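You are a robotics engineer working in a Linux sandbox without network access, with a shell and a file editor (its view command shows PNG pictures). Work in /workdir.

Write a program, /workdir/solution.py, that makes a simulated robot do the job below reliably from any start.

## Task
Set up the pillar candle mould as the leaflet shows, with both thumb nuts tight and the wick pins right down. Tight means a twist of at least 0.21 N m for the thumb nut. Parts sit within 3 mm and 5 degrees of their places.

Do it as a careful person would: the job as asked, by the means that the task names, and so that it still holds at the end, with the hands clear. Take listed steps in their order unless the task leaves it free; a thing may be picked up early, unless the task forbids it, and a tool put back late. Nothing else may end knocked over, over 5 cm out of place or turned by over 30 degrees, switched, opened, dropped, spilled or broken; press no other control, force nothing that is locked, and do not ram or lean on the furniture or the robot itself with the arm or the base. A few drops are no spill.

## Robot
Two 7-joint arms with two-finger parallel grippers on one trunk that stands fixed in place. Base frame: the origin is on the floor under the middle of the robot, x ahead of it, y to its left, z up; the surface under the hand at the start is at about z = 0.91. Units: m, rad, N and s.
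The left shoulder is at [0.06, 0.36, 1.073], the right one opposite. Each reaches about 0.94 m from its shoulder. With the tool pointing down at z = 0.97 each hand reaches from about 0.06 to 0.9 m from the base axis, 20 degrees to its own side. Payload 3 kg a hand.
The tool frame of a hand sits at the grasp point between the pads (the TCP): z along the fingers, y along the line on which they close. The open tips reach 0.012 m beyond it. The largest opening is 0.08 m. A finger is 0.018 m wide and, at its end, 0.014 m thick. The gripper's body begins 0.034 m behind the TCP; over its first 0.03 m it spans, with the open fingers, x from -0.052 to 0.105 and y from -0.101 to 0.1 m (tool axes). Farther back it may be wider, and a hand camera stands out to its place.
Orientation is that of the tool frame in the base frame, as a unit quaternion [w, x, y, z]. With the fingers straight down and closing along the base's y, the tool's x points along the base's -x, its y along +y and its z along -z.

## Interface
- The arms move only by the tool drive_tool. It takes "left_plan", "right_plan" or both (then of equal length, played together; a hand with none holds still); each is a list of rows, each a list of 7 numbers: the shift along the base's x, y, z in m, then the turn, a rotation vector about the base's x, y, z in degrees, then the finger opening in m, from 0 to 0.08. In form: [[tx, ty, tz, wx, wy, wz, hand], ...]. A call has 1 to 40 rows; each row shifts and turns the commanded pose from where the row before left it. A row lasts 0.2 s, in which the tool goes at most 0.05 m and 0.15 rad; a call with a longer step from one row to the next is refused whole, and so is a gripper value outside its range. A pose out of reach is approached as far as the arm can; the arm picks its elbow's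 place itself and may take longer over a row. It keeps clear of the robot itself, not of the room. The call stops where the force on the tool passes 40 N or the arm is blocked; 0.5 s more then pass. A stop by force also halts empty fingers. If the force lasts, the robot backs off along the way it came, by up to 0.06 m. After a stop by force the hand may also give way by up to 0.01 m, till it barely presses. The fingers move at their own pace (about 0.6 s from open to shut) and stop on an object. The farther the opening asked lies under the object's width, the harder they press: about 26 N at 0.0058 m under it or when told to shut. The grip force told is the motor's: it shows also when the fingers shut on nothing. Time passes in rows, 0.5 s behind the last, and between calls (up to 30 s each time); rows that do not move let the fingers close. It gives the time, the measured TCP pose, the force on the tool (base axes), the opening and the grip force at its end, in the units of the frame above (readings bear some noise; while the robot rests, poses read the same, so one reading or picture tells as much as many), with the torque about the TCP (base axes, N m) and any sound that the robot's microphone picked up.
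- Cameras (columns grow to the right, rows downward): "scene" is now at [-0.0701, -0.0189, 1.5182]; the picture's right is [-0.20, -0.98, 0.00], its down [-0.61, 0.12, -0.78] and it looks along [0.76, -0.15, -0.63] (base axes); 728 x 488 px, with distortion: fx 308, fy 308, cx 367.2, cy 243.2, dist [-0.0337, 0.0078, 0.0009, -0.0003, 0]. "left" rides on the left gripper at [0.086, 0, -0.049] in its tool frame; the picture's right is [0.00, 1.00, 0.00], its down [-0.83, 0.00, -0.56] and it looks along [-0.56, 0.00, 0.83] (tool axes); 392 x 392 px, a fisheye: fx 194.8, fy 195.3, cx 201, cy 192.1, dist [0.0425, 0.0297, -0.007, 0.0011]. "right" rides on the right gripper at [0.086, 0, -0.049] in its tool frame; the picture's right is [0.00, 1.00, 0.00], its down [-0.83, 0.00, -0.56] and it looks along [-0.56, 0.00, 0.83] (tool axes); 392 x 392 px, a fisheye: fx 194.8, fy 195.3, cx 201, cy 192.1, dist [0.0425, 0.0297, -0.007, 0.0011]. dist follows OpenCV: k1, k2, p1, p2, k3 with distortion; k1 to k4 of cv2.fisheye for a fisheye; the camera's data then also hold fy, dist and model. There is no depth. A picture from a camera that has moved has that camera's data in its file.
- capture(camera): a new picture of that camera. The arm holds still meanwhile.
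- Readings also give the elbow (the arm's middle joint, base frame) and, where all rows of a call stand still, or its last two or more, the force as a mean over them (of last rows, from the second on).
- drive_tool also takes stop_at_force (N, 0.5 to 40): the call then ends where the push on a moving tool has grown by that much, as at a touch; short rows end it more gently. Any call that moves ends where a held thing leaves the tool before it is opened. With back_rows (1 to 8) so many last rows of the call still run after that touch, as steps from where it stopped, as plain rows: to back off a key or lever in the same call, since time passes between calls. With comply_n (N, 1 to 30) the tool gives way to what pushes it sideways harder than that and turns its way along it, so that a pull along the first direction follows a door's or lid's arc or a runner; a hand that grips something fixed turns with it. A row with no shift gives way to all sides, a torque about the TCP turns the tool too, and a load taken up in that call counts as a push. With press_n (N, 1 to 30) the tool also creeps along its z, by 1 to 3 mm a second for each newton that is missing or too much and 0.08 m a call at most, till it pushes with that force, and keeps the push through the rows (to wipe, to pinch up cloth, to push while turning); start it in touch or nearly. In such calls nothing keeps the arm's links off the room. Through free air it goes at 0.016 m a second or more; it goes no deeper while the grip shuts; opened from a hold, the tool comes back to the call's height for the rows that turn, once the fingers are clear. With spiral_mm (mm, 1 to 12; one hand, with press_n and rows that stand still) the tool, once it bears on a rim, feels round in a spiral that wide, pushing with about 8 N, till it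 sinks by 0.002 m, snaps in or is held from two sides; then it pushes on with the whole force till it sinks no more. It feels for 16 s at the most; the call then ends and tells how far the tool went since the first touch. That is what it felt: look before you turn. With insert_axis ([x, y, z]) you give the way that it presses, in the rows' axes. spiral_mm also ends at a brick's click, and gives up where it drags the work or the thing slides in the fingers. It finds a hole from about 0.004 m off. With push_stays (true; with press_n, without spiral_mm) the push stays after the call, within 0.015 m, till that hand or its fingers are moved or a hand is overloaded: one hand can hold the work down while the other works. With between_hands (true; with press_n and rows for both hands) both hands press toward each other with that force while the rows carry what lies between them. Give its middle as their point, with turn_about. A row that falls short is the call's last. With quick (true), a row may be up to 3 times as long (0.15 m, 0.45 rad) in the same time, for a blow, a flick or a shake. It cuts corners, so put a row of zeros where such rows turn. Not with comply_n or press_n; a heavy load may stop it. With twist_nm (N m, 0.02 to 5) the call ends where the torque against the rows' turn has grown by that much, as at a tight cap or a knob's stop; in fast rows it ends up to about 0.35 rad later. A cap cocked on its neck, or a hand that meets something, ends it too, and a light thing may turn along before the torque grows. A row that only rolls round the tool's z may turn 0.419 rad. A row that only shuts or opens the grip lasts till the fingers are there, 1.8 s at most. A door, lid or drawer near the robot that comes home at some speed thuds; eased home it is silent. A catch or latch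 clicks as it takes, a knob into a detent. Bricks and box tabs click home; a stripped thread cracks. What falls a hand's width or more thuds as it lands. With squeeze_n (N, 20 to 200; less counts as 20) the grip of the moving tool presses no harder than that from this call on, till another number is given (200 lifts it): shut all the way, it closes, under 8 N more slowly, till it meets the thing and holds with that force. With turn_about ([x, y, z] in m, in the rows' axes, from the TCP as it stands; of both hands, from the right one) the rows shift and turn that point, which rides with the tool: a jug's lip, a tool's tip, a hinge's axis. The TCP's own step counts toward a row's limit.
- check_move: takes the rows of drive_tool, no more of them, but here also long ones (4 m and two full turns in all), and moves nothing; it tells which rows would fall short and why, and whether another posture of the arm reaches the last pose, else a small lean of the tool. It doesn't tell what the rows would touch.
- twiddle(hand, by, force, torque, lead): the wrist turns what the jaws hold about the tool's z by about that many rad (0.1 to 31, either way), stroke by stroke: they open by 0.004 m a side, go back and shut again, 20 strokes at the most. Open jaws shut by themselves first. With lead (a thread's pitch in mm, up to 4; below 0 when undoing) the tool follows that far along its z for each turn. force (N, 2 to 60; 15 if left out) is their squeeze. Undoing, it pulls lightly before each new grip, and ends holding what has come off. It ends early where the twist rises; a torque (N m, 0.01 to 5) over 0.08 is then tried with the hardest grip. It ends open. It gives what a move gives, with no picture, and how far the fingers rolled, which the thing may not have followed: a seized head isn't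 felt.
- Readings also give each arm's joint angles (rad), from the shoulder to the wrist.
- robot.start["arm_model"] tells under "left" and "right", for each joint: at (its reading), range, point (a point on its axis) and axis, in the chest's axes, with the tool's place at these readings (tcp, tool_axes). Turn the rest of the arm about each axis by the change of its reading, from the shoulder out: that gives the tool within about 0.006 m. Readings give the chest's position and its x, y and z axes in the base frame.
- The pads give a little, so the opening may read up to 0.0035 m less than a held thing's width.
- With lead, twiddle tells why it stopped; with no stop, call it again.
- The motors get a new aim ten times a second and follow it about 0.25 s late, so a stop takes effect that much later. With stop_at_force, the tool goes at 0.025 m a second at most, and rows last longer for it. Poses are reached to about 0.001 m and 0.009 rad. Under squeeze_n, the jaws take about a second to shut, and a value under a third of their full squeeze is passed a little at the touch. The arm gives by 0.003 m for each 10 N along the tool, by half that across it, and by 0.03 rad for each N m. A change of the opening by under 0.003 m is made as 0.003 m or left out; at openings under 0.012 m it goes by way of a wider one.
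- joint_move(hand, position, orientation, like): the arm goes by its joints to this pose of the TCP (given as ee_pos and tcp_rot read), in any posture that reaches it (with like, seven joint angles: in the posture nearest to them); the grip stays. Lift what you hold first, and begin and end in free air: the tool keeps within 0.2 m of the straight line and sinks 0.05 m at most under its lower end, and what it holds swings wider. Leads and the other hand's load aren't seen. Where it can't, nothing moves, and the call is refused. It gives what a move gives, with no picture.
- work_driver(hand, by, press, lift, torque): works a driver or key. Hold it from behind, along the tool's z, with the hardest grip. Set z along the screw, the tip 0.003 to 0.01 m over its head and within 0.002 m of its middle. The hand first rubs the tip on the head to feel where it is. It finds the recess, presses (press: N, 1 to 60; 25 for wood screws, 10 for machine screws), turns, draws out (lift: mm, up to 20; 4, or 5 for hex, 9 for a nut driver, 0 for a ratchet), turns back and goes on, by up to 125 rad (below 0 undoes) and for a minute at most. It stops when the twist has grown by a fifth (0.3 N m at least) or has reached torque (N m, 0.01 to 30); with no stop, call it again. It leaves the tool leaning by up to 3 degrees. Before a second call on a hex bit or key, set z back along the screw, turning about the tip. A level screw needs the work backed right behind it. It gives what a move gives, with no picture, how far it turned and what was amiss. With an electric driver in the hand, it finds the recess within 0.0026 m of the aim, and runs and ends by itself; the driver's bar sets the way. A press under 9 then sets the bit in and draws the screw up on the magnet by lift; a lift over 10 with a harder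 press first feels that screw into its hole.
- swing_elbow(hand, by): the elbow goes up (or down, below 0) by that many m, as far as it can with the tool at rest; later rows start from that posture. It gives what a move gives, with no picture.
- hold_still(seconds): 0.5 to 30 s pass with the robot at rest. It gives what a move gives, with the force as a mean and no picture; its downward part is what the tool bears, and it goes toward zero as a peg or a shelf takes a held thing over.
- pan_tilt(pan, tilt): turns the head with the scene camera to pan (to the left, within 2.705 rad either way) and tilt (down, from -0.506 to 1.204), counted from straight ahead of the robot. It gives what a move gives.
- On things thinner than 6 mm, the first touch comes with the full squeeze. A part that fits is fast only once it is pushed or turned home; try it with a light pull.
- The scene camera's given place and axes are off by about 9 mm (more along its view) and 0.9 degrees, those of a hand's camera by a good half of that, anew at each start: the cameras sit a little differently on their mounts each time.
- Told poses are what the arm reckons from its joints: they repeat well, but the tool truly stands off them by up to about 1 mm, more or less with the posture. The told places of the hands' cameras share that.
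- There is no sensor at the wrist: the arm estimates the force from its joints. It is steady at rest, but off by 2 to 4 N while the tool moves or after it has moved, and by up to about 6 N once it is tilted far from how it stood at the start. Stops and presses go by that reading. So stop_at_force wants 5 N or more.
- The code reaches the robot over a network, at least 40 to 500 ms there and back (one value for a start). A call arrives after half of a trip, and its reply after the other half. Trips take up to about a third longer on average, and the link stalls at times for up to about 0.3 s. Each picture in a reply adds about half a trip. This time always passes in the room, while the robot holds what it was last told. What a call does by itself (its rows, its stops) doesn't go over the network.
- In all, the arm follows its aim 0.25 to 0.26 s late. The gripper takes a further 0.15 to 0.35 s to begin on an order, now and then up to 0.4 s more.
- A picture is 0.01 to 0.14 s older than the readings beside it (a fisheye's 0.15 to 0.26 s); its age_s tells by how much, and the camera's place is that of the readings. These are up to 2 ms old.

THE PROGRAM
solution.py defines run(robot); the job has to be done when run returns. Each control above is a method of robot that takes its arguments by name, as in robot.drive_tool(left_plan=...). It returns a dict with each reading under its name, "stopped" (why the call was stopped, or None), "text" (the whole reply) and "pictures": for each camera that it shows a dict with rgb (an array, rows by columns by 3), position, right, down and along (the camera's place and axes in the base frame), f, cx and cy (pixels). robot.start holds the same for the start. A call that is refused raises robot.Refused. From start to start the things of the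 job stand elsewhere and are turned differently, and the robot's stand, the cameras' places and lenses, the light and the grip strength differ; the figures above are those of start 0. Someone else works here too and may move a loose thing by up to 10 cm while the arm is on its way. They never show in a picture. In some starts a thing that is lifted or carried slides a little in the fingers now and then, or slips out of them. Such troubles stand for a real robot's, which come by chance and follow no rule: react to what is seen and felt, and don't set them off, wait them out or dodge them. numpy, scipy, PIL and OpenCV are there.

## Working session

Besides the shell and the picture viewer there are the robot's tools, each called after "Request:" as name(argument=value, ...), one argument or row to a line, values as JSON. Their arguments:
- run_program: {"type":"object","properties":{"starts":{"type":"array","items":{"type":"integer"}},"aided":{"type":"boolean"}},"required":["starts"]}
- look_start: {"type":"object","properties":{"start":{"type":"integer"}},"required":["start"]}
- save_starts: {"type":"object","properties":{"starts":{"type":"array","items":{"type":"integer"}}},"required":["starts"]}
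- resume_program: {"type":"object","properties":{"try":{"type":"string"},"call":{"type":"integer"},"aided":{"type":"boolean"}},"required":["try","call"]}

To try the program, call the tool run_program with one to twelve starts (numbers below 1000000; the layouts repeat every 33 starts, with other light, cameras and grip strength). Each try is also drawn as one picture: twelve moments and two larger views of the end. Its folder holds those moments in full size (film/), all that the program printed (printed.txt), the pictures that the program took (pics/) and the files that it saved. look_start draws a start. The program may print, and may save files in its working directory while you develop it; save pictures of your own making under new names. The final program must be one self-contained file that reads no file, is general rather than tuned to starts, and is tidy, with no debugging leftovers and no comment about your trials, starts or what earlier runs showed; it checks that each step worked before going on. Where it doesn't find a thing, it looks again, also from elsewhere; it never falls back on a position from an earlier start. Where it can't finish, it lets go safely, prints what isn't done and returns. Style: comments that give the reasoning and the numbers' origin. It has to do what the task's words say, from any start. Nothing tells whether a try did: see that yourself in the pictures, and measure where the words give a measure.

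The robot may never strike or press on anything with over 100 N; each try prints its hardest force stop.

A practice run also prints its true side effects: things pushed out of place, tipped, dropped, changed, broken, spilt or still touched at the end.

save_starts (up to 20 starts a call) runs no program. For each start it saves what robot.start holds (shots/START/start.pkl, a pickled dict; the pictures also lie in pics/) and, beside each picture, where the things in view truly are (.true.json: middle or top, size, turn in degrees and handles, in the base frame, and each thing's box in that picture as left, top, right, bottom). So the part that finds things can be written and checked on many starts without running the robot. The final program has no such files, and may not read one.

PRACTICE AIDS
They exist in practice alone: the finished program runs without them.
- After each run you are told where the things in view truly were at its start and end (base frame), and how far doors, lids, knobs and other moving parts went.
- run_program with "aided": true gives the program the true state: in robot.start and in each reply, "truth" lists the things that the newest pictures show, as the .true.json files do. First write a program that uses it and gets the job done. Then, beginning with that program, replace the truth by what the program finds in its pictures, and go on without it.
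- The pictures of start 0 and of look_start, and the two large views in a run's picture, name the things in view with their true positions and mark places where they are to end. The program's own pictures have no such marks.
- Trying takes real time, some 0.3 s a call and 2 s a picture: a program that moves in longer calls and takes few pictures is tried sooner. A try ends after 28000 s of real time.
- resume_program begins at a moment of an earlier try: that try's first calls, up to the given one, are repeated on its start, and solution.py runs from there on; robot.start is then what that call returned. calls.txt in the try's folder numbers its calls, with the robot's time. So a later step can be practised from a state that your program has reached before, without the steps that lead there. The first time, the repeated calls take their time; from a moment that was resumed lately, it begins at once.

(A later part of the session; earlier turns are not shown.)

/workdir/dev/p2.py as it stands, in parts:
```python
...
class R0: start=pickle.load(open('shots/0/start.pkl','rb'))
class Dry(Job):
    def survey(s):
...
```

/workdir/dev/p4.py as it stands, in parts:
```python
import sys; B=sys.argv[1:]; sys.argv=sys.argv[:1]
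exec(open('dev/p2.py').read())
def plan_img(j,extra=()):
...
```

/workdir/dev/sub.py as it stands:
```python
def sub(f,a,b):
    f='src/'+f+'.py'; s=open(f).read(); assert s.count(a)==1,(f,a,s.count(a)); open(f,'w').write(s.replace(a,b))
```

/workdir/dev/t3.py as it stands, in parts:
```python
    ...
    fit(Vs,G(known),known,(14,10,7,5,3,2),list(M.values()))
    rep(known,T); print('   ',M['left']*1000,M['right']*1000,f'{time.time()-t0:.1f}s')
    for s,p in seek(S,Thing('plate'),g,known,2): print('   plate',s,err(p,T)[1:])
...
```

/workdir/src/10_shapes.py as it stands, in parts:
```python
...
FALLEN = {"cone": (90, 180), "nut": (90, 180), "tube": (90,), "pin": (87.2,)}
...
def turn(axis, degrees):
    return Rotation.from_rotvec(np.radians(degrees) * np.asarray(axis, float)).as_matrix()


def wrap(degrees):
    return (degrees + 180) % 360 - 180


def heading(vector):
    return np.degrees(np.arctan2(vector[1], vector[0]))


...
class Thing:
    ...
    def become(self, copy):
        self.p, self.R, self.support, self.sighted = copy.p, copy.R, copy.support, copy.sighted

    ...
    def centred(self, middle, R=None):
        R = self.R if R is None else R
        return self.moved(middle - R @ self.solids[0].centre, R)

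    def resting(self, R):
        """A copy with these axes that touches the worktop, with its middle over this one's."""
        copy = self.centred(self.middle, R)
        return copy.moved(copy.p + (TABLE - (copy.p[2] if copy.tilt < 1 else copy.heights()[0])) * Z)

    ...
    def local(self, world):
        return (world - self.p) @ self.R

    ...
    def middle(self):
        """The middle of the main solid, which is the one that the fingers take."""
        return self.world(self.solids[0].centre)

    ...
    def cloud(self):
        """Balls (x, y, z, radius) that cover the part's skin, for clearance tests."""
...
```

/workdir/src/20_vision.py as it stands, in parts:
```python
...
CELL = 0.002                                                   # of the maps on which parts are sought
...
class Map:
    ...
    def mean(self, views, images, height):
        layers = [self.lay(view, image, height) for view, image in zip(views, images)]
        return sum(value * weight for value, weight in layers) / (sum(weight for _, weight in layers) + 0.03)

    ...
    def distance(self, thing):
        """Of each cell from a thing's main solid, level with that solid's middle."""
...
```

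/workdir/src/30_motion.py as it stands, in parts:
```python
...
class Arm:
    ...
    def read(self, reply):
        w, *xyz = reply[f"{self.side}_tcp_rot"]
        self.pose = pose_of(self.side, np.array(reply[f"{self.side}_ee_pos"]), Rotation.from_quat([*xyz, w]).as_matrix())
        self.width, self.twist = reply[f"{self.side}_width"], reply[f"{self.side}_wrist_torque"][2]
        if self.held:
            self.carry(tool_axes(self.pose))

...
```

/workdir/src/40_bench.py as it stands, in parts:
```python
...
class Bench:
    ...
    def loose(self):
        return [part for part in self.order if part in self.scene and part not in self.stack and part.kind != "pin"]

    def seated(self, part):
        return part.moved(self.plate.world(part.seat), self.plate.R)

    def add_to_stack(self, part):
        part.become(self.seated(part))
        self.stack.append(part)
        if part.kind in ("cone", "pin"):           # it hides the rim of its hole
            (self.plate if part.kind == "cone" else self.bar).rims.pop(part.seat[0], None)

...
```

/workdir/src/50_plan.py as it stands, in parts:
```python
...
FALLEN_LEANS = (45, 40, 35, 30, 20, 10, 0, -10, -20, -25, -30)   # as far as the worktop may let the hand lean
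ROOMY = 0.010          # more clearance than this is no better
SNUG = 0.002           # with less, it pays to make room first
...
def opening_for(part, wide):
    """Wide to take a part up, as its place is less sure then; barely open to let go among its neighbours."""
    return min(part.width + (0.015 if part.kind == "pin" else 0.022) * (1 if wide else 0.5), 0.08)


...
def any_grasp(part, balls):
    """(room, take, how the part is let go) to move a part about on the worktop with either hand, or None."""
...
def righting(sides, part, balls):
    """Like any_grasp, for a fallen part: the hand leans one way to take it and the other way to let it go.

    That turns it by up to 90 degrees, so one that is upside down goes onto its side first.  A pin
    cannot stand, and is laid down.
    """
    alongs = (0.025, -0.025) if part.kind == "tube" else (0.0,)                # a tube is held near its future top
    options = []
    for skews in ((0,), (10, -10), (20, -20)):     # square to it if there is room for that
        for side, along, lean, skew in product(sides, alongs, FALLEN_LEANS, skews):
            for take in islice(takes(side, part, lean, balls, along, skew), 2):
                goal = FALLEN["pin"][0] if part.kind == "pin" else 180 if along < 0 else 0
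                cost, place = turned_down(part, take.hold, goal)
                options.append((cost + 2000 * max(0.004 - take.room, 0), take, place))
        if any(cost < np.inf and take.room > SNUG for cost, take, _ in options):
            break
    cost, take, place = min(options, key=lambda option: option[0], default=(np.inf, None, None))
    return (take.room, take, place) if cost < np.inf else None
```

```bash
cd /workdir; cat dev/slides.py | head -30; python3 - <<'E'
import glob,re
for f in sorted(glob.glob('runs/02[2-9]*/notes.txt')):
    n=0; out=[]; L=open(f).read().split('\n')
    for i,l in enumerate(L):
        w=l.split()
        if ' grip ' in l: n+=1
        m=re.search(r' held (.*?) \[(.*?)\] (\S+) (\S+)',l)
        if m:
            v=[float(x) for x in m[2].split(',')]
            if abs(v[0])>1.2 and float(m[3])>0.7: out.append(f'{n}:{m[1]}:{v[0]:.1f}')
        if 'slipped' in l and 'DROP' not in L[i-1]: out.append(f'{n}:OUT')
    if out: print(f[5:-10],n,*out)
E
```

```text
import sys,pickle,glob,numpy as np
from scipy.spatial.transform import Rotation as Rot
rise=[]
for r in sorted(sum((glob.glob(a) for a in sys.argv[1:]),[])):
    L=pickle.load(open(r+'/log.pkl','rb')); out=[]; ref=None
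    for l in open(r+'/notes.txt'):
        w=l.split()
        if len(w)<4 or not w[1].startswith('#'): continue
        i=int(w[1][1:])
        if w[2]=='grip': name=' '.join(w[3:5]); side='left' if ' left ' in l else 'right'
        if w[2] in('hold','held'):
            j=max(k for k in range(i) if L[k][0]!='capture'); o=L[j][2]; q=o[side+'_tcp_rot']; R=Rot.from_quat([*q[1:],q[0]]).as_matrix(); p=np.array(o[side+'_ee_pos'])
            kind=[k for k in('cone','tube','bar','nut','pin') if k in name][0]
            T=[t for t in L[i][2]['truth'] if kind in t['name'] and 'holder' not in t['name']]
            if not T: continue
            t=min(T,key=lambda t:np.linalg.norm(t['centre']-p)); h=(t['centre']-p)@R*1000
            if w[2]=='hold': ref=h
            elif np.linalg.norm(h-ref)>2.6 or t['tilt']>1.5: out.append(f"#{i} {name[:9]} {(h-ref).round(1).tolist()} t{t['tilt']}".replace(', ',','))
        if w[2]=='stroke' and w[3]=='296': rise.append(round((L[i][2]['right_width']-L[i-2][2]['right_width'])*1e4))
    print(r[5:],' | '.join(out[:4]))
print(np.unique(rise,return_counts=True))
022_start29 1 1:OUT
023_start15 15 3:wide cone:1.8
023_start17 10 2:medium cone:1.9
023_start20 12 4:wide cone:1.5
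023_start21 8 5:narrow tube:1.3
023_start23 14 8:narrow tube:1.2
023_start24 1 1:OUT
026_start40 16 4:OUT 5:OUT
026_start54 6 5:narrow tube:1.9
026_start59 4 4:OUT
```

```bash
cd /workdir; export OMP_NUM_THREADS=1; python3 - <<'E'
exec(open('dev/sub.py').read())
sub('50_plan','''    for skews in ((0,), (10, -10), (20, -20)):     # square to it if there is room for that
''','''    for skews in SKEWS:
''')
sub('50_plan','''ROOMY = 0.010 ''','''SKEWS = ((0,), (10, -10), (20, -20), (35, -35), (50, -50))       # the closing pads turn a lying part square
ROOMY = 0.010 ''')
sub('50_plan','''(0.015 if part.kind == "pin" else 0.022)''','''(0.015 if part.kind == "pin" and part.tilt < 25 else 0.022)''')
E
cat > dev/mc.py <<'E'
import sys; B=sys.argv[1:]; sys.argv=sys.argv[:1]
exec(open('dev/p2.py').read())
rng=np.random.default_rng(int(B[2]) if len(B)>2 else 0); kind=B[0]; res=[]
for trial in range(int(B[1])):
    j=Dry(R0); j.n=int(rng.integers(0,26)); j.survey()
    part=rng.choice([p for p in j.order if p.kind==kind]); start=part.p.copy()
    for p in j.order[:j.order.index(part)]: j.add_to_stack(p)
    balls=j.balls([part])
    while True:
        f=rng.choice([0,1,1,rng.random()]); c=start*(1-f)+j.seated(part).p*f+rng.normal(0,0.07,3)*[1,1,0]
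        q=part.centred(c).resting(turn(Z,rng.uniform(0,360))@turn(X,rng.choice(FALLEN[kind]))); cl=q.cloud()
        low=balls[balls[:,2]<cl[:,2].max()+0.005]
        if np.linalg.norm(low[:,None,:2]-cl[None,::2,:2],axis=2).min()>0.006 and j.grid.distance(j.plate)[tuple(np.round((q.middle[:2]-j.grid.xy[0,0])/CELL).astype(int).clip(0,329)[::-1])]>0.004 and 0.48<q.middle[0]<j.leaflet.p[0] and q.middle[1]<0.19: break
    part.become(q); t0=time.time()
    plan=any_grasp(part,j.balls([part,*j.loose()]))
    res.append(plan is not None)
    if not plan: print('no',j.n,j.plate.local(q.middle)[:2].round(3),round(wrap(heading(q.R[:,2])-heading(j.plate.R[:,0]))),q.middle[:2].round(2),round(q.tilt),f'{time.time()-t0:.1f}s')
print(kind,np.mean(res))
E
(python3 dev/mc.py pin 40 > /tmp/a.txt &  python3 dev/mc.py tube 40 > /tmp/b.txt; wait; cat /tmp/a.txt /tmp/b.txt;  python3 dev/mc.py cone 30 > /tmp/a.txt &  python3 dev/mc.py nut 30 > /tmp/b.txt; wait; cat /tmp/a.txt /tmp/b.txt)
```

```text
no 23 [0.143 0.043] -134 [ 0.72 -0.32] 87 0.7s
no 8 [0.066 0.059] -160 [ 0.61 -0.17] 87 0.8s
no 22 [ 0.15  -0.009] -74 [ 0.66 -0.04] 87 0.8s
no 9 [-0.146 -0.006] -53 [ 0.68 -0.05] 87 0.7s
no 3 [0.175 0.037] 140 [ 0.68 -0.37] 87 0.5s
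no 18 [-0.095  0.064] -156 [ 0.79 -0.08] 87 0.6s
no 13 [0.07  0.084] 150 [ 0.73 -0.22] 87 0.6s
no 18 [ 0.149 -0.011] 128 [ 0.72 -0.32] 87 0.6s
pin 0.8
no 21 [-0.008  0.089] 162 [ 0.79 -0.24] 90 1.0s
tube 0.975
cone 1.0
no 11 [0.177 0.015] 49 [ 0.7  -0.37] 180 23.2s
no 5 [-0.15   0.014] 112 [ 0.68 -0.3 ] 90 1.1s
no 1 [ 0.089 -0.091] -57 [ 0.83 -0.07] 90 0.6s
no 25 [ 0.1   -0.069] 1 [ 0.78 -0.3 ] 90 1.0s
nut 0.8666666666666667
```

```bash
cd /workdir && wc -l src/*.py && cat src/60_job.py
```

```text
  261 src/10_shapes.py
  353 src/20_vision.py
  208 src/30_motion.py
  327 src/40_bench.py
  223 src/50_plan.py
  386 src/60_job.py
 1758 total


# ---------------------------------------------------------------------------------------------
# The job
# ---------------------------------------------------------------------------------------------
ASKED_TWIST = 0.21                 # N m, from the task
TIGHT_TWIST = ASKED_TWIST + 0.04   # with the scatter of its measure
AMPLE_TWIST = 0.45                 # N m: with much more, the whole mould would turn on the worktop
GIVE = np.degrees(0.03)            # by so much the arm yields for each N m, as described
# Where to try next, along the hand's x and y, if a part meets the rim.  The camera looks along x,
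# so it is least sure that way; the chamfers catch from 1.5 mm off.  A pin that has swung in the
# fingers by 6 degrees has its tip 12 mm off.
NUDGES = 0.002 * np.array([(0, 0), (0, 0), (1, 0), (-1, 0), (0, 1), (0, -1), (2, 0), (-2, 0)])
PIN_NUDGES = 0.003 * np.array([(0, 0), (1, 0), (-1, 0), (2, 0), (-2, 0), (3, 0), (-3, 0), (4, 0), (-4, 0), (0, 0.7), (0, -0.7)])


class Job(Bench):
    def __init__(self, robot):
        super().__init__(robot)
        self.origin = None         # where the held part was taken from, and at what yaw
        self.twists = []           # what the nuts hold, once they have been tightened

    def work(self):
        """Assemble; after a mishap, free the hand, look what has become of things and go on from there."""
        self.survey()
        for mishaps in range(20):
            try:
                if mishaps:
                    self.put_back()
                    self.find_again(self.busy)
                while part := next((part for part in self.order if part not in self.stack), None):
                    if part.kind == "pin" and not self.twists:
                        self.clamp()
                    if part is self.tubes[0]:
                        self.free_the_bar()
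                    self.fit_part(part)
                return
            except Mishap as mishap:
                print(f"Trying again: {mishap}.")
                note('MISHAP', mishap)
                self.forget(mishap.lost)
        raise GiveUp("too much keeps going wrong")

    # ---- moving parts about on the worktop

    def take(self, part, grasp):
        """Pick a part up, looking at it from just above and again from between the open fingers."""
        arm, planned = self.arms[grasp.side], part.moved(part.p)
        above = (part.heights()[1] + 0.03 - grasp.pose[2]) * UP

        def pose():
            """The grasp goes along with the part as that is seen more exactly."""
            turned = heading((part.R @ planned.R.T)[:, 0])
            return np.append(part.world(planned.local(grasp.pose[:3])), grasp.pose[3:]) + turned * YAW

        part.failed.append(grasp.pose)             # until it holds: after a mishap, another grasp is tried
        self.use(arm)
        arm.travel(within_reach(arm.side, pose() + above), self.balls(), opening_for(part, True))
        self.sight(arm.look(), part, (12, 7, 4, 2))
        arm.go(within_reach(arm.side, pose() + above))
        if not arm.feel(pose(), 0.005, 8):
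            raise Mishap(f"the fingers met something beside the {part.name}")
        if part.tilt < 25:         # from here, a lying part is seen end on
            self.sight(arm.look(), part, (8, 5, 3, 2))
        arm.settle(pose())
        arm.fingers(0.0, squeeze_n=GRIPS[part.kind].squeeze)
        note('grip', part.name, arm.side, grasp.room, pose()[3:], arm.width)
        if not -0.0045 < arm.width - part.width < 0.002:       # the pads give by up to 3.5 mm
            arm.fingers(opening_for(part, True))
            raise Mishap(f"the fingers did not close on the {part.name}")
        part.failed.pop()
        view = arm.look()
        part.become(gripped(part, view.tcp, view.tool))
        along_pads = np.append(np.cross(view.tool[:, 1], Z), [0, 0, 0])[None]
        copy = refined([view], part, self.scene, motions=along_pads if part.tilt > 25 else None)
        if copy.support > SEEN and copy.sighted > 20:          # the pads hide nearly all of a pin's head
            part.become(copy)
        self.origin = part.moved(part.p), arm.pose[3]
        arm.held, arm.hold = part, hold_of(part, view.tcp, view.tool)
        note('hold', arm.hold[0] * 1000, copy.support, copy.sighted)
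        arm.go(within_reach(arm.side, arm.aim + (0.05 if part.kind == "pin" else 0.02) * UP), stride=0.015)

    def sight(self, view, part, reaches):
        """Correct a part's place.  Glare or shadow may hide most of its outline; that will do if it has not moved."""
        copy = refined([view], part, self.scene, reaches)
        note('sight', part.name, (copy.p - part.p)[:2] * 1000, copy.support, copy.sighted)
        if copy.support < GONE or np.linalg.norm(copy.middle - part.middle) > (0.012 if copy.support > SEEN else 0.003):
            raise Mishap(f"the {part.name} is not where it was", part)
        part.become(copy)

    def check_hold(self, arm, view):
        """Allow for it if the part has slid along the pads.  Over the other parts, only a clear outline counts."""
        part = arm.held
        motions = [[*view.tool[:, 0], 0, 0, 0], [*view.tool[:, 1], 0, 0, 0]] + [[0, 0, 0, *view.tool[:, 2]]] * (part.kind == "bar")
        copy = refined([view], part, self.scene, (9, 6, 4, 2), np.array(motions))
        slid = (copy.p - part.p) @ view.tool[:, 0]
        note('held', part.name, (copy.p - part.p) @ view.tool * 1000, copy.support, copy.sighted, arm.width)
        if copy.support > 0.75 and abs(slid) > 0.0012:
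            arm.hold = (arm.hold[0] + slid * X, arm.hold[1])
            arm.carry(view.tool)

    def let_go(self, arm, rise):
        part, arm.held = arm.held, None
        arm.fingers(opening_for(part, False))
        arm.go(within_reach(arm.side, arm.aim + rise * UP), stride=0.012, rest=2)

    def set_down(self, arm, place, yaw):
        """Put the held part at a place on the worktop, feeling for it."""
        part = arm.held
        pose = put_pose(arm.side, arm.hold, place, yaw)
        drops = place.heights()[0] > TABLE + 0.002
        arm.travel(within_reach(arm.side, pose + (0.05 if part.kind == "pin" else 0.03) * UP), self.balls([part]))
        if arm.feel(pose + 0.008 * UP, 0.005, 7) and arm.feel(pose + 0.001 * UP, 0.0015, 5) and not drops:
            arm.go(pose - 0.006 * UP, stride=0.0015, stop_at_force=5)
        note('set down', part.name, place.p, place.tilt, (arm.pose - pose)[2])
        self.let_go(arm, 0.05)
        if stands(place):
            part.become(part.moved(place.p, turn(Z, heading(part.R[:, 0]))))
            self.sight(arm.look(), part, (14, 8, 4, 2))
        else:                      # it may tip or roll either way
            self.forget(part)
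            self.find_again(arm)

    def put_back(self):
        if self.busy.held:
            self.set_down(self.busy, *self.origin)

    def find_place(self, part, take, pattern, keep_clear):
        """(place, yaw) to set a part down so that the right hand can take it later, off the keep_clear grasps."""
        now, later = self.balls([part]), self.balls_at_turn_of(part, leave=False)
        best = TIGHT, None, None
        for place in islice(self.free_places(part, pattern), 400):
            if not any(in_the_way(place, grasp, 0.08, 0.008) for grasp in keep_clear):
                put = best_put(take.side, take.hold, place, now, 0.02)
                if put and put.room > best[0]:
                    rested = place if part.kind == "pin" else place.resting(place.R if stands(place) else np.eye(3))
                    again = next((grasp for lean in GRIPS[part.kind].leans[:3] for grasp in takes("right", rested, lean, later)), None)
                    if again and min(put.room, again.room) > best[0]:
                        best = min(put.room, again.room), place, put.pose[3]
                if best[0] > 2 * SNUG:
                    break
        if best[1] is None:
            raise GiveUp(f"there is no room to set the {part.name} down")
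        return best[1:]

    def ferry(self, part, keep_clear=(), depth=0):
        """Move a part to a handier place, first moving what stands in the way of that."""
        plan = any_grasp(part, self.balls([part]))
        if (plan is None or plan[0] < SNUG) and depth < 2 and (ideal := any_grasp(part, self.balls([part, *self.loose()]))):
            self.make_way(part, [ideal[1], *keep_clear], depth + 1)
            plan = any_grasp(part, self.balls([part]))
        if plan is None:
            raise GiveUp(f"neither hand can get at the {part.name}")
        _, take, pattern = plan
        place, yaw = self.find_place(part, take, pattern, keep_clear)
        note('FERRY', part.name, take.side, take.pose, take.room, 'to', place.p, place.tilt, yaw)
        self.take(part, take)
        self.set_down(self.arms[take.side], place, yaw)

    def make_way(self, part, grasps, depth):
        """Move the loose parts that the first of the grasps would touch out of the way of them all."""
        for other in self.loose():
            if other is not part and in_the_way(other, grasps[0], opening_for(part, True), 0.003):
                self.ferry(other, grasps, depth)

    def balls_at_turn_of(self, part, leave=True):
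        """The room once the parts before this one are on their seats; unless they leave, they count twice."""
        earlier = [other for other in self.order[:self.order.index(part)] if other not in self.stack]
        return np.vstack([self.balls([part] + earlier * leave)] + [self.seated(other).cloud() for other in earlier])

    def free_the_bar(self):
        """The hand spans 10 cm either side of the bar; if the tubes will stand within that, move it now."""
        plan = direct_plan(self.bar, self.seated(self.bar), self.balls_at_turn_of(self.bar))
        if plan is None or plan[0] < 2 * SNUG:
            self.ferry(self.bar)

    # ---- fitting parts

    def fit_part(self, part):
        """Take a part to its seat.  One that has fallen, or is hard to get at, goes to a better place first."""
        for moves in range(6):
            seat, balls = self.seated(part), self.balls([part])
            plan = direct_plan(part, seat, balls) if stands(part) or part.kind == "pin" else None
            if plan and (plan[0] > SNUG or moves > 1 or part.kind == "pin"):
                self.take(part, plan[1])
                return self.insert(part, plan[2].pose[3])
            put, ideal = (usual_put(seat, GRIPS[part.kind].leans[0], room) for room in (balls, self.balls([part, *self.loose()])))
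            if ideal and (put is None or put.room < min(SNUG, ideal.room)):
                self.make_way(part, [ideal], 0)
            else:
                self.ferry(part)
            if part in self.stack:
                return
        raise GiveUp(f"the hand has no room to fit the {part.name}")

    def insert(self, part, yaw):
        """Lower the held part onto its seat, and see that it stays there."""
        arm = self.hand
        arm.travel(within_reach("right", self.seat_pose(yaw) + (GRIPS[part.kind].entry + 0.02) * UP), self.balls([part]))
        view = arm.look()
        self.check_hold(arm, view)
        self.sight_stack(view, part)
        if not self.feel_way_in(part, yaw):
            part.failed.append(self.seat_pose(yaw))
            raise Mishap(f"the {part.name} does not go in")
        self.let_go(arm, 0.045)
        self.add_to_stack(part)
        view = arm.look()
        self.sight_stack(view, part)
        copy = refined([view], part, self.scene, motions=LIFT)
        note('PLACED', part.name, (copy.p - part.p)[2] * 1000, copy.support, copy.sighted)
        if copy.support < GONE or (copy.support > SEEN and abs(copy.p[2] - part.p[2]) > 0.003):
            raise Mishap(f"the {part.name} does not sit on its seat", part)

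    def seat_pose(self, yaw):
        return put_pose("right", self.hand.hold, self.seated(self.hand.held), yaw)

    def feel_way_in(self, part, yaw):
        """Try where the seat is seen to be, then round about it, stopping at each touch.  True once the part is down."""
        arm, entry, bottomed = self.hand, GRIPS[part.kind].entry, 0
        for nudge in PIN_NUDGES if part.kind == "pin" else NUDGES:
            if not arm.feel(self.seat_pose(yaw) + (entry + 0.004) * UP, 0.004, 8):
                return False
            self.sight_stack(arm.look(), part)
            pose, nudge = self.seat_pose(yaw), np.append(turn(Z, yaw)[:2, :2] @ nudge, np.zeros(4))
            arm.settle(pose + nudge + (entry + 0.003) * UP)
            short = self.press_home(arm, pose, entry, nudge * (part.kind == "pin"))
            note('insert', part.name, nudge[:2] * 1000, 'short', short * 1000, (arm.pose - pose)[:2] * 1000)
            # If it goes in twice and stops a little short each time, it has slid down in the fingers.
            bottomed += short < min(entry - 0.0025, 0.005)
            if short < 0.0015 or bottomed > 1:
                return True
            arm.go(arm.aim + (entry + 0.005 - short) * UP, stride=0.008)
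        return False

    @staticmethod
    def press_home(arm, pose, entry, swing):
        """Go down to the height of pose until something bears 6 N; give how far short of it the hand is left.

        A stop takes 0.25 s, so the rows are short where a touch is to be expected: at the entry and at the seat.
        Once a pin's tip is in its hole, the hand goes back by swing, which sets the pin upright again.
        """
        def lower(height, stride, force):
            return arm.go(arm.aim + (pose[2] + height - arm.pose[2]) * UP, stride=stride, rest=1, stop_at_force=force)

        free = lower(max(entry - 0.006, 0), 0.0015, 6)
        if free and swing.any():
            arm.go(arm.aim - swing, stride=0.002, rest=1)
        if free and entry > 0.02:
            free = lower(0.008, 0.004, 8)
        if free:
            lower(-0.0015, 0.0015, 6)
        for radius in (0.0008, 0.0012, 0.0016):
            short = arm.pose[2] - pose[2]
            if not 0.001 < short < entry - 0.0025:
                break
            # It is in but has caught: bear on it (3 mm make 10 N) and go round a small circle.
            note('rubs', short * 1000)
            middle = arm.aim - min(short + 0.001, 0.003) * UP
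            ring = [middle + np.append(radius * turn(Z, angle) @ X, [0, 0, 0]) for angle in range(0, 361, 45)]
            arm.follow([middle] + ring + [middle], stop_at_force=20)
            lower(-0.0015, 0.0015, 6)
        return arm.pose[2] - pose[2]

    # ---- the thumb nuts

    def clamp(self):
        """Run both nuts down and tighten them by turns: one tightened alone levers the bar up."""
        for nut in self.nuts:
            self.run_down(nut)
        for nut in self.nuts[::-1]:
            self.wind(nut, 20, 20, 0)
        twists, held = {nut: 0.0 for nut in self.nuts}, 0
        for nut in self.nuts * 4:  # the stack may still settle, so go on until neither nut turns any more
            turned, twist = self.wind(nut, 45, 4, 32)
            held = held + 1 if turned < 45 else 0              # the next corner is up to 30 degrees away
            twists[nut] = max(twists[nut] * bool(held), twist)
            if held >= 2 and min(twists.values()) > TIGHT_TWIST:
                break
        self.twists = list(twists.values())
        print("The nuts hold " + " and ".join(f"{twist:.2f}" for twist in self.twists) + " N m.")

    def go_to_nut(self, nut):
        """Bring the open fingers round a nut on its stud, wound back for a stroke; give the stroke's angle."""
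        arm, opening = self.hand, opening_for(nut, False)
        yaws = middle_yaw("right", nut.p) + np.arange(YAW_RANGE - 4, -YAW_RANGE, -8.0)
        boxes, balls = HAND_BODY + finger_boxes(opening), self.balls([nut, self.bar, self.plate])
        free = "".join("+" if clearance("right", grasp_pose(nut, yaw, 0), boxes, balls) > 0.002 else " " for yaw in yaws)
        longest = max(free.split(" "), key=len)
        if len(longest) < 10:
            raise GiveUp("there is no room to turn a nut")
        yaw = yaws[free.index(longest)]
        self.use(arm)
        if np.linalg.norm(arm.pose[:2] - nut.p[:2]) < 0.004 and arm.pose[2] < nut.p[2] + 0.02:
            arm.spin(yaw - arm.aim[3])
        else:
            arm.travel(grasp_pose(nut, yaw, 0) + 0.035 * UP, self.balls(), opening)
            self.sight_stack(arm.look(), nut)
        if not arm.feel(grasp_pose(nut, yaw, 0), 0.005, 8):
            raise Mishap("the fingers met something beside a nut")
        view = arm.look()
        self.sight_stack(view, nut)
        copy = refined([view], nut, self.scene, (8, 5, 3, 2), LIFT)
        if copy.support < GONE:
            raise Mishap("a nut does not show on its stud")
        nut.become(copy)
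        note('nut', self.nuts.index(nut), self.gap(nut) * 1000, nut.support, nut.sighted, 8.0 * (len(longest) - 1))
        arm.go(arm.aim + np.append(nut.p[:2] - arm.pose[:2], np.zeros(4)))
        return 8 * (len(longest) - 1)

    def gap(self, nut):
        return nut.p[2] - self.bar.p[2] - BAR_HEIGHT

    def run_down(self, nut):
        """Spin a nut down in long strokes, of 1 mm each, while it is surely clear of the bar.

        The gap is seen to about 1.5 mm.  A long stroke on a nut that has stopped would drag the mould about.
        """
        arm = self.hand
        for _ in range(30):
            sweep = self.go_to_nut(nut)
            degrees = min(sweep, (self.gap(nut) - 0.0015) / PITCH * 360)
            if degrees < 90:
                return
            sink = PITCH * degrees / 360
            arm.fingers(0.0, squeeze_n=20)
            arm.go(arm.aim - sink / 2 * UP)        # a turning row may not shift: push a little first, pull a little last
            arm.spin(-degrees)
            note('stroke', degrees, arm.twist, (arm.pose - arm.aim)[3])
            arm.fingers(opening_for(nut, False))
            nut.p = nut.p - sink * Z
        raise GiveUp("a nut does not run down its stud")

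    def wind(self, nut, squeeze, step, onward):
        """Turn a nut in steps until it stands still, then the hand onward; give the turn till then and the peak twist.

        The nut has twelve flats.  Once it stands still the pads ride up its corners, which parts the
        fingers by 0.5 to 0.9 mm and gives the most twist that the grip can.
        """
        arm, total = self.hand, 0
        for _ in range(6):
            sweep = self.go_to_nut(nut)
            arm.spin(-8, rest=1)                   # shows how far the joint lags with no load
            slack = (arm.pose - arm.aim)[3]
            arm.fingers(0.0, squeeze_n=squeeze)
            widths, twists, stopped = [arm.width], [0.0], None
            for turned in range(step, sweep - 8, step):
                arm.spin(-step, rest=1)
                widths.append(arm.width)
                # The told torque scatters by 0.09 N m; how far the arm yields is a second measure.
                twists.append((arm.twist + ((arm.pose - arm.aim)[3] - slack) / GIVE) / 2)
                ample = min(twists[-2:]) > AMPLE_TWIST
                if stopped is None and (ample or arm.width > min(widths) + 0.00035):
                    stopped = turned
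                if ample or (stopped and turned >= stopped + onward):
                    break
            arm.fingers(opening_for(nut, False))
            note('wind', self.nuts.index(nut), squeeze, stopped, ' '.join(f'{t * 100:.0f}/{w * 1e4 - 280:.0f}' for t, w in zip(twists, widths)))
            if stopped:
                return total + stopped, np.convolve(twists, [0.5, 0.5], "valid").max()
            total += sweep
        raise GiveUp("a nut turns on and on")

    # ---- the end

    def withdraw(self):
        """Leave nothing in the fingers, and the hands clear."""
        for step in (self.put_back, lambda: self.busy.held and self.let_go(self.busy, 0.05), lambda: self.park(self.busy)):
            try:
                step()
            except (Mishap, GiveUp) as trouble:
                print(f"While withdrawing: {trouble}.")


def run(robot):
    job = Job(robot)
    try:
        job.work()
    except (GiveUp, Mishap, robot.Refused) as trouble:
        print(f"Stopping: {trouble}.")
        note('GIVE UP', trouble)
    if job.scene:
        job.withdraw()
    undone = [part.name for part in job.order if part not in job.stack]
    undone += ["tightening the nuts"] * int(min(job.twists, default=0) < ASKED_TWIST)
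    print("Not done: " + ", ".join(undone) if undone else "The mould is set up.")
```

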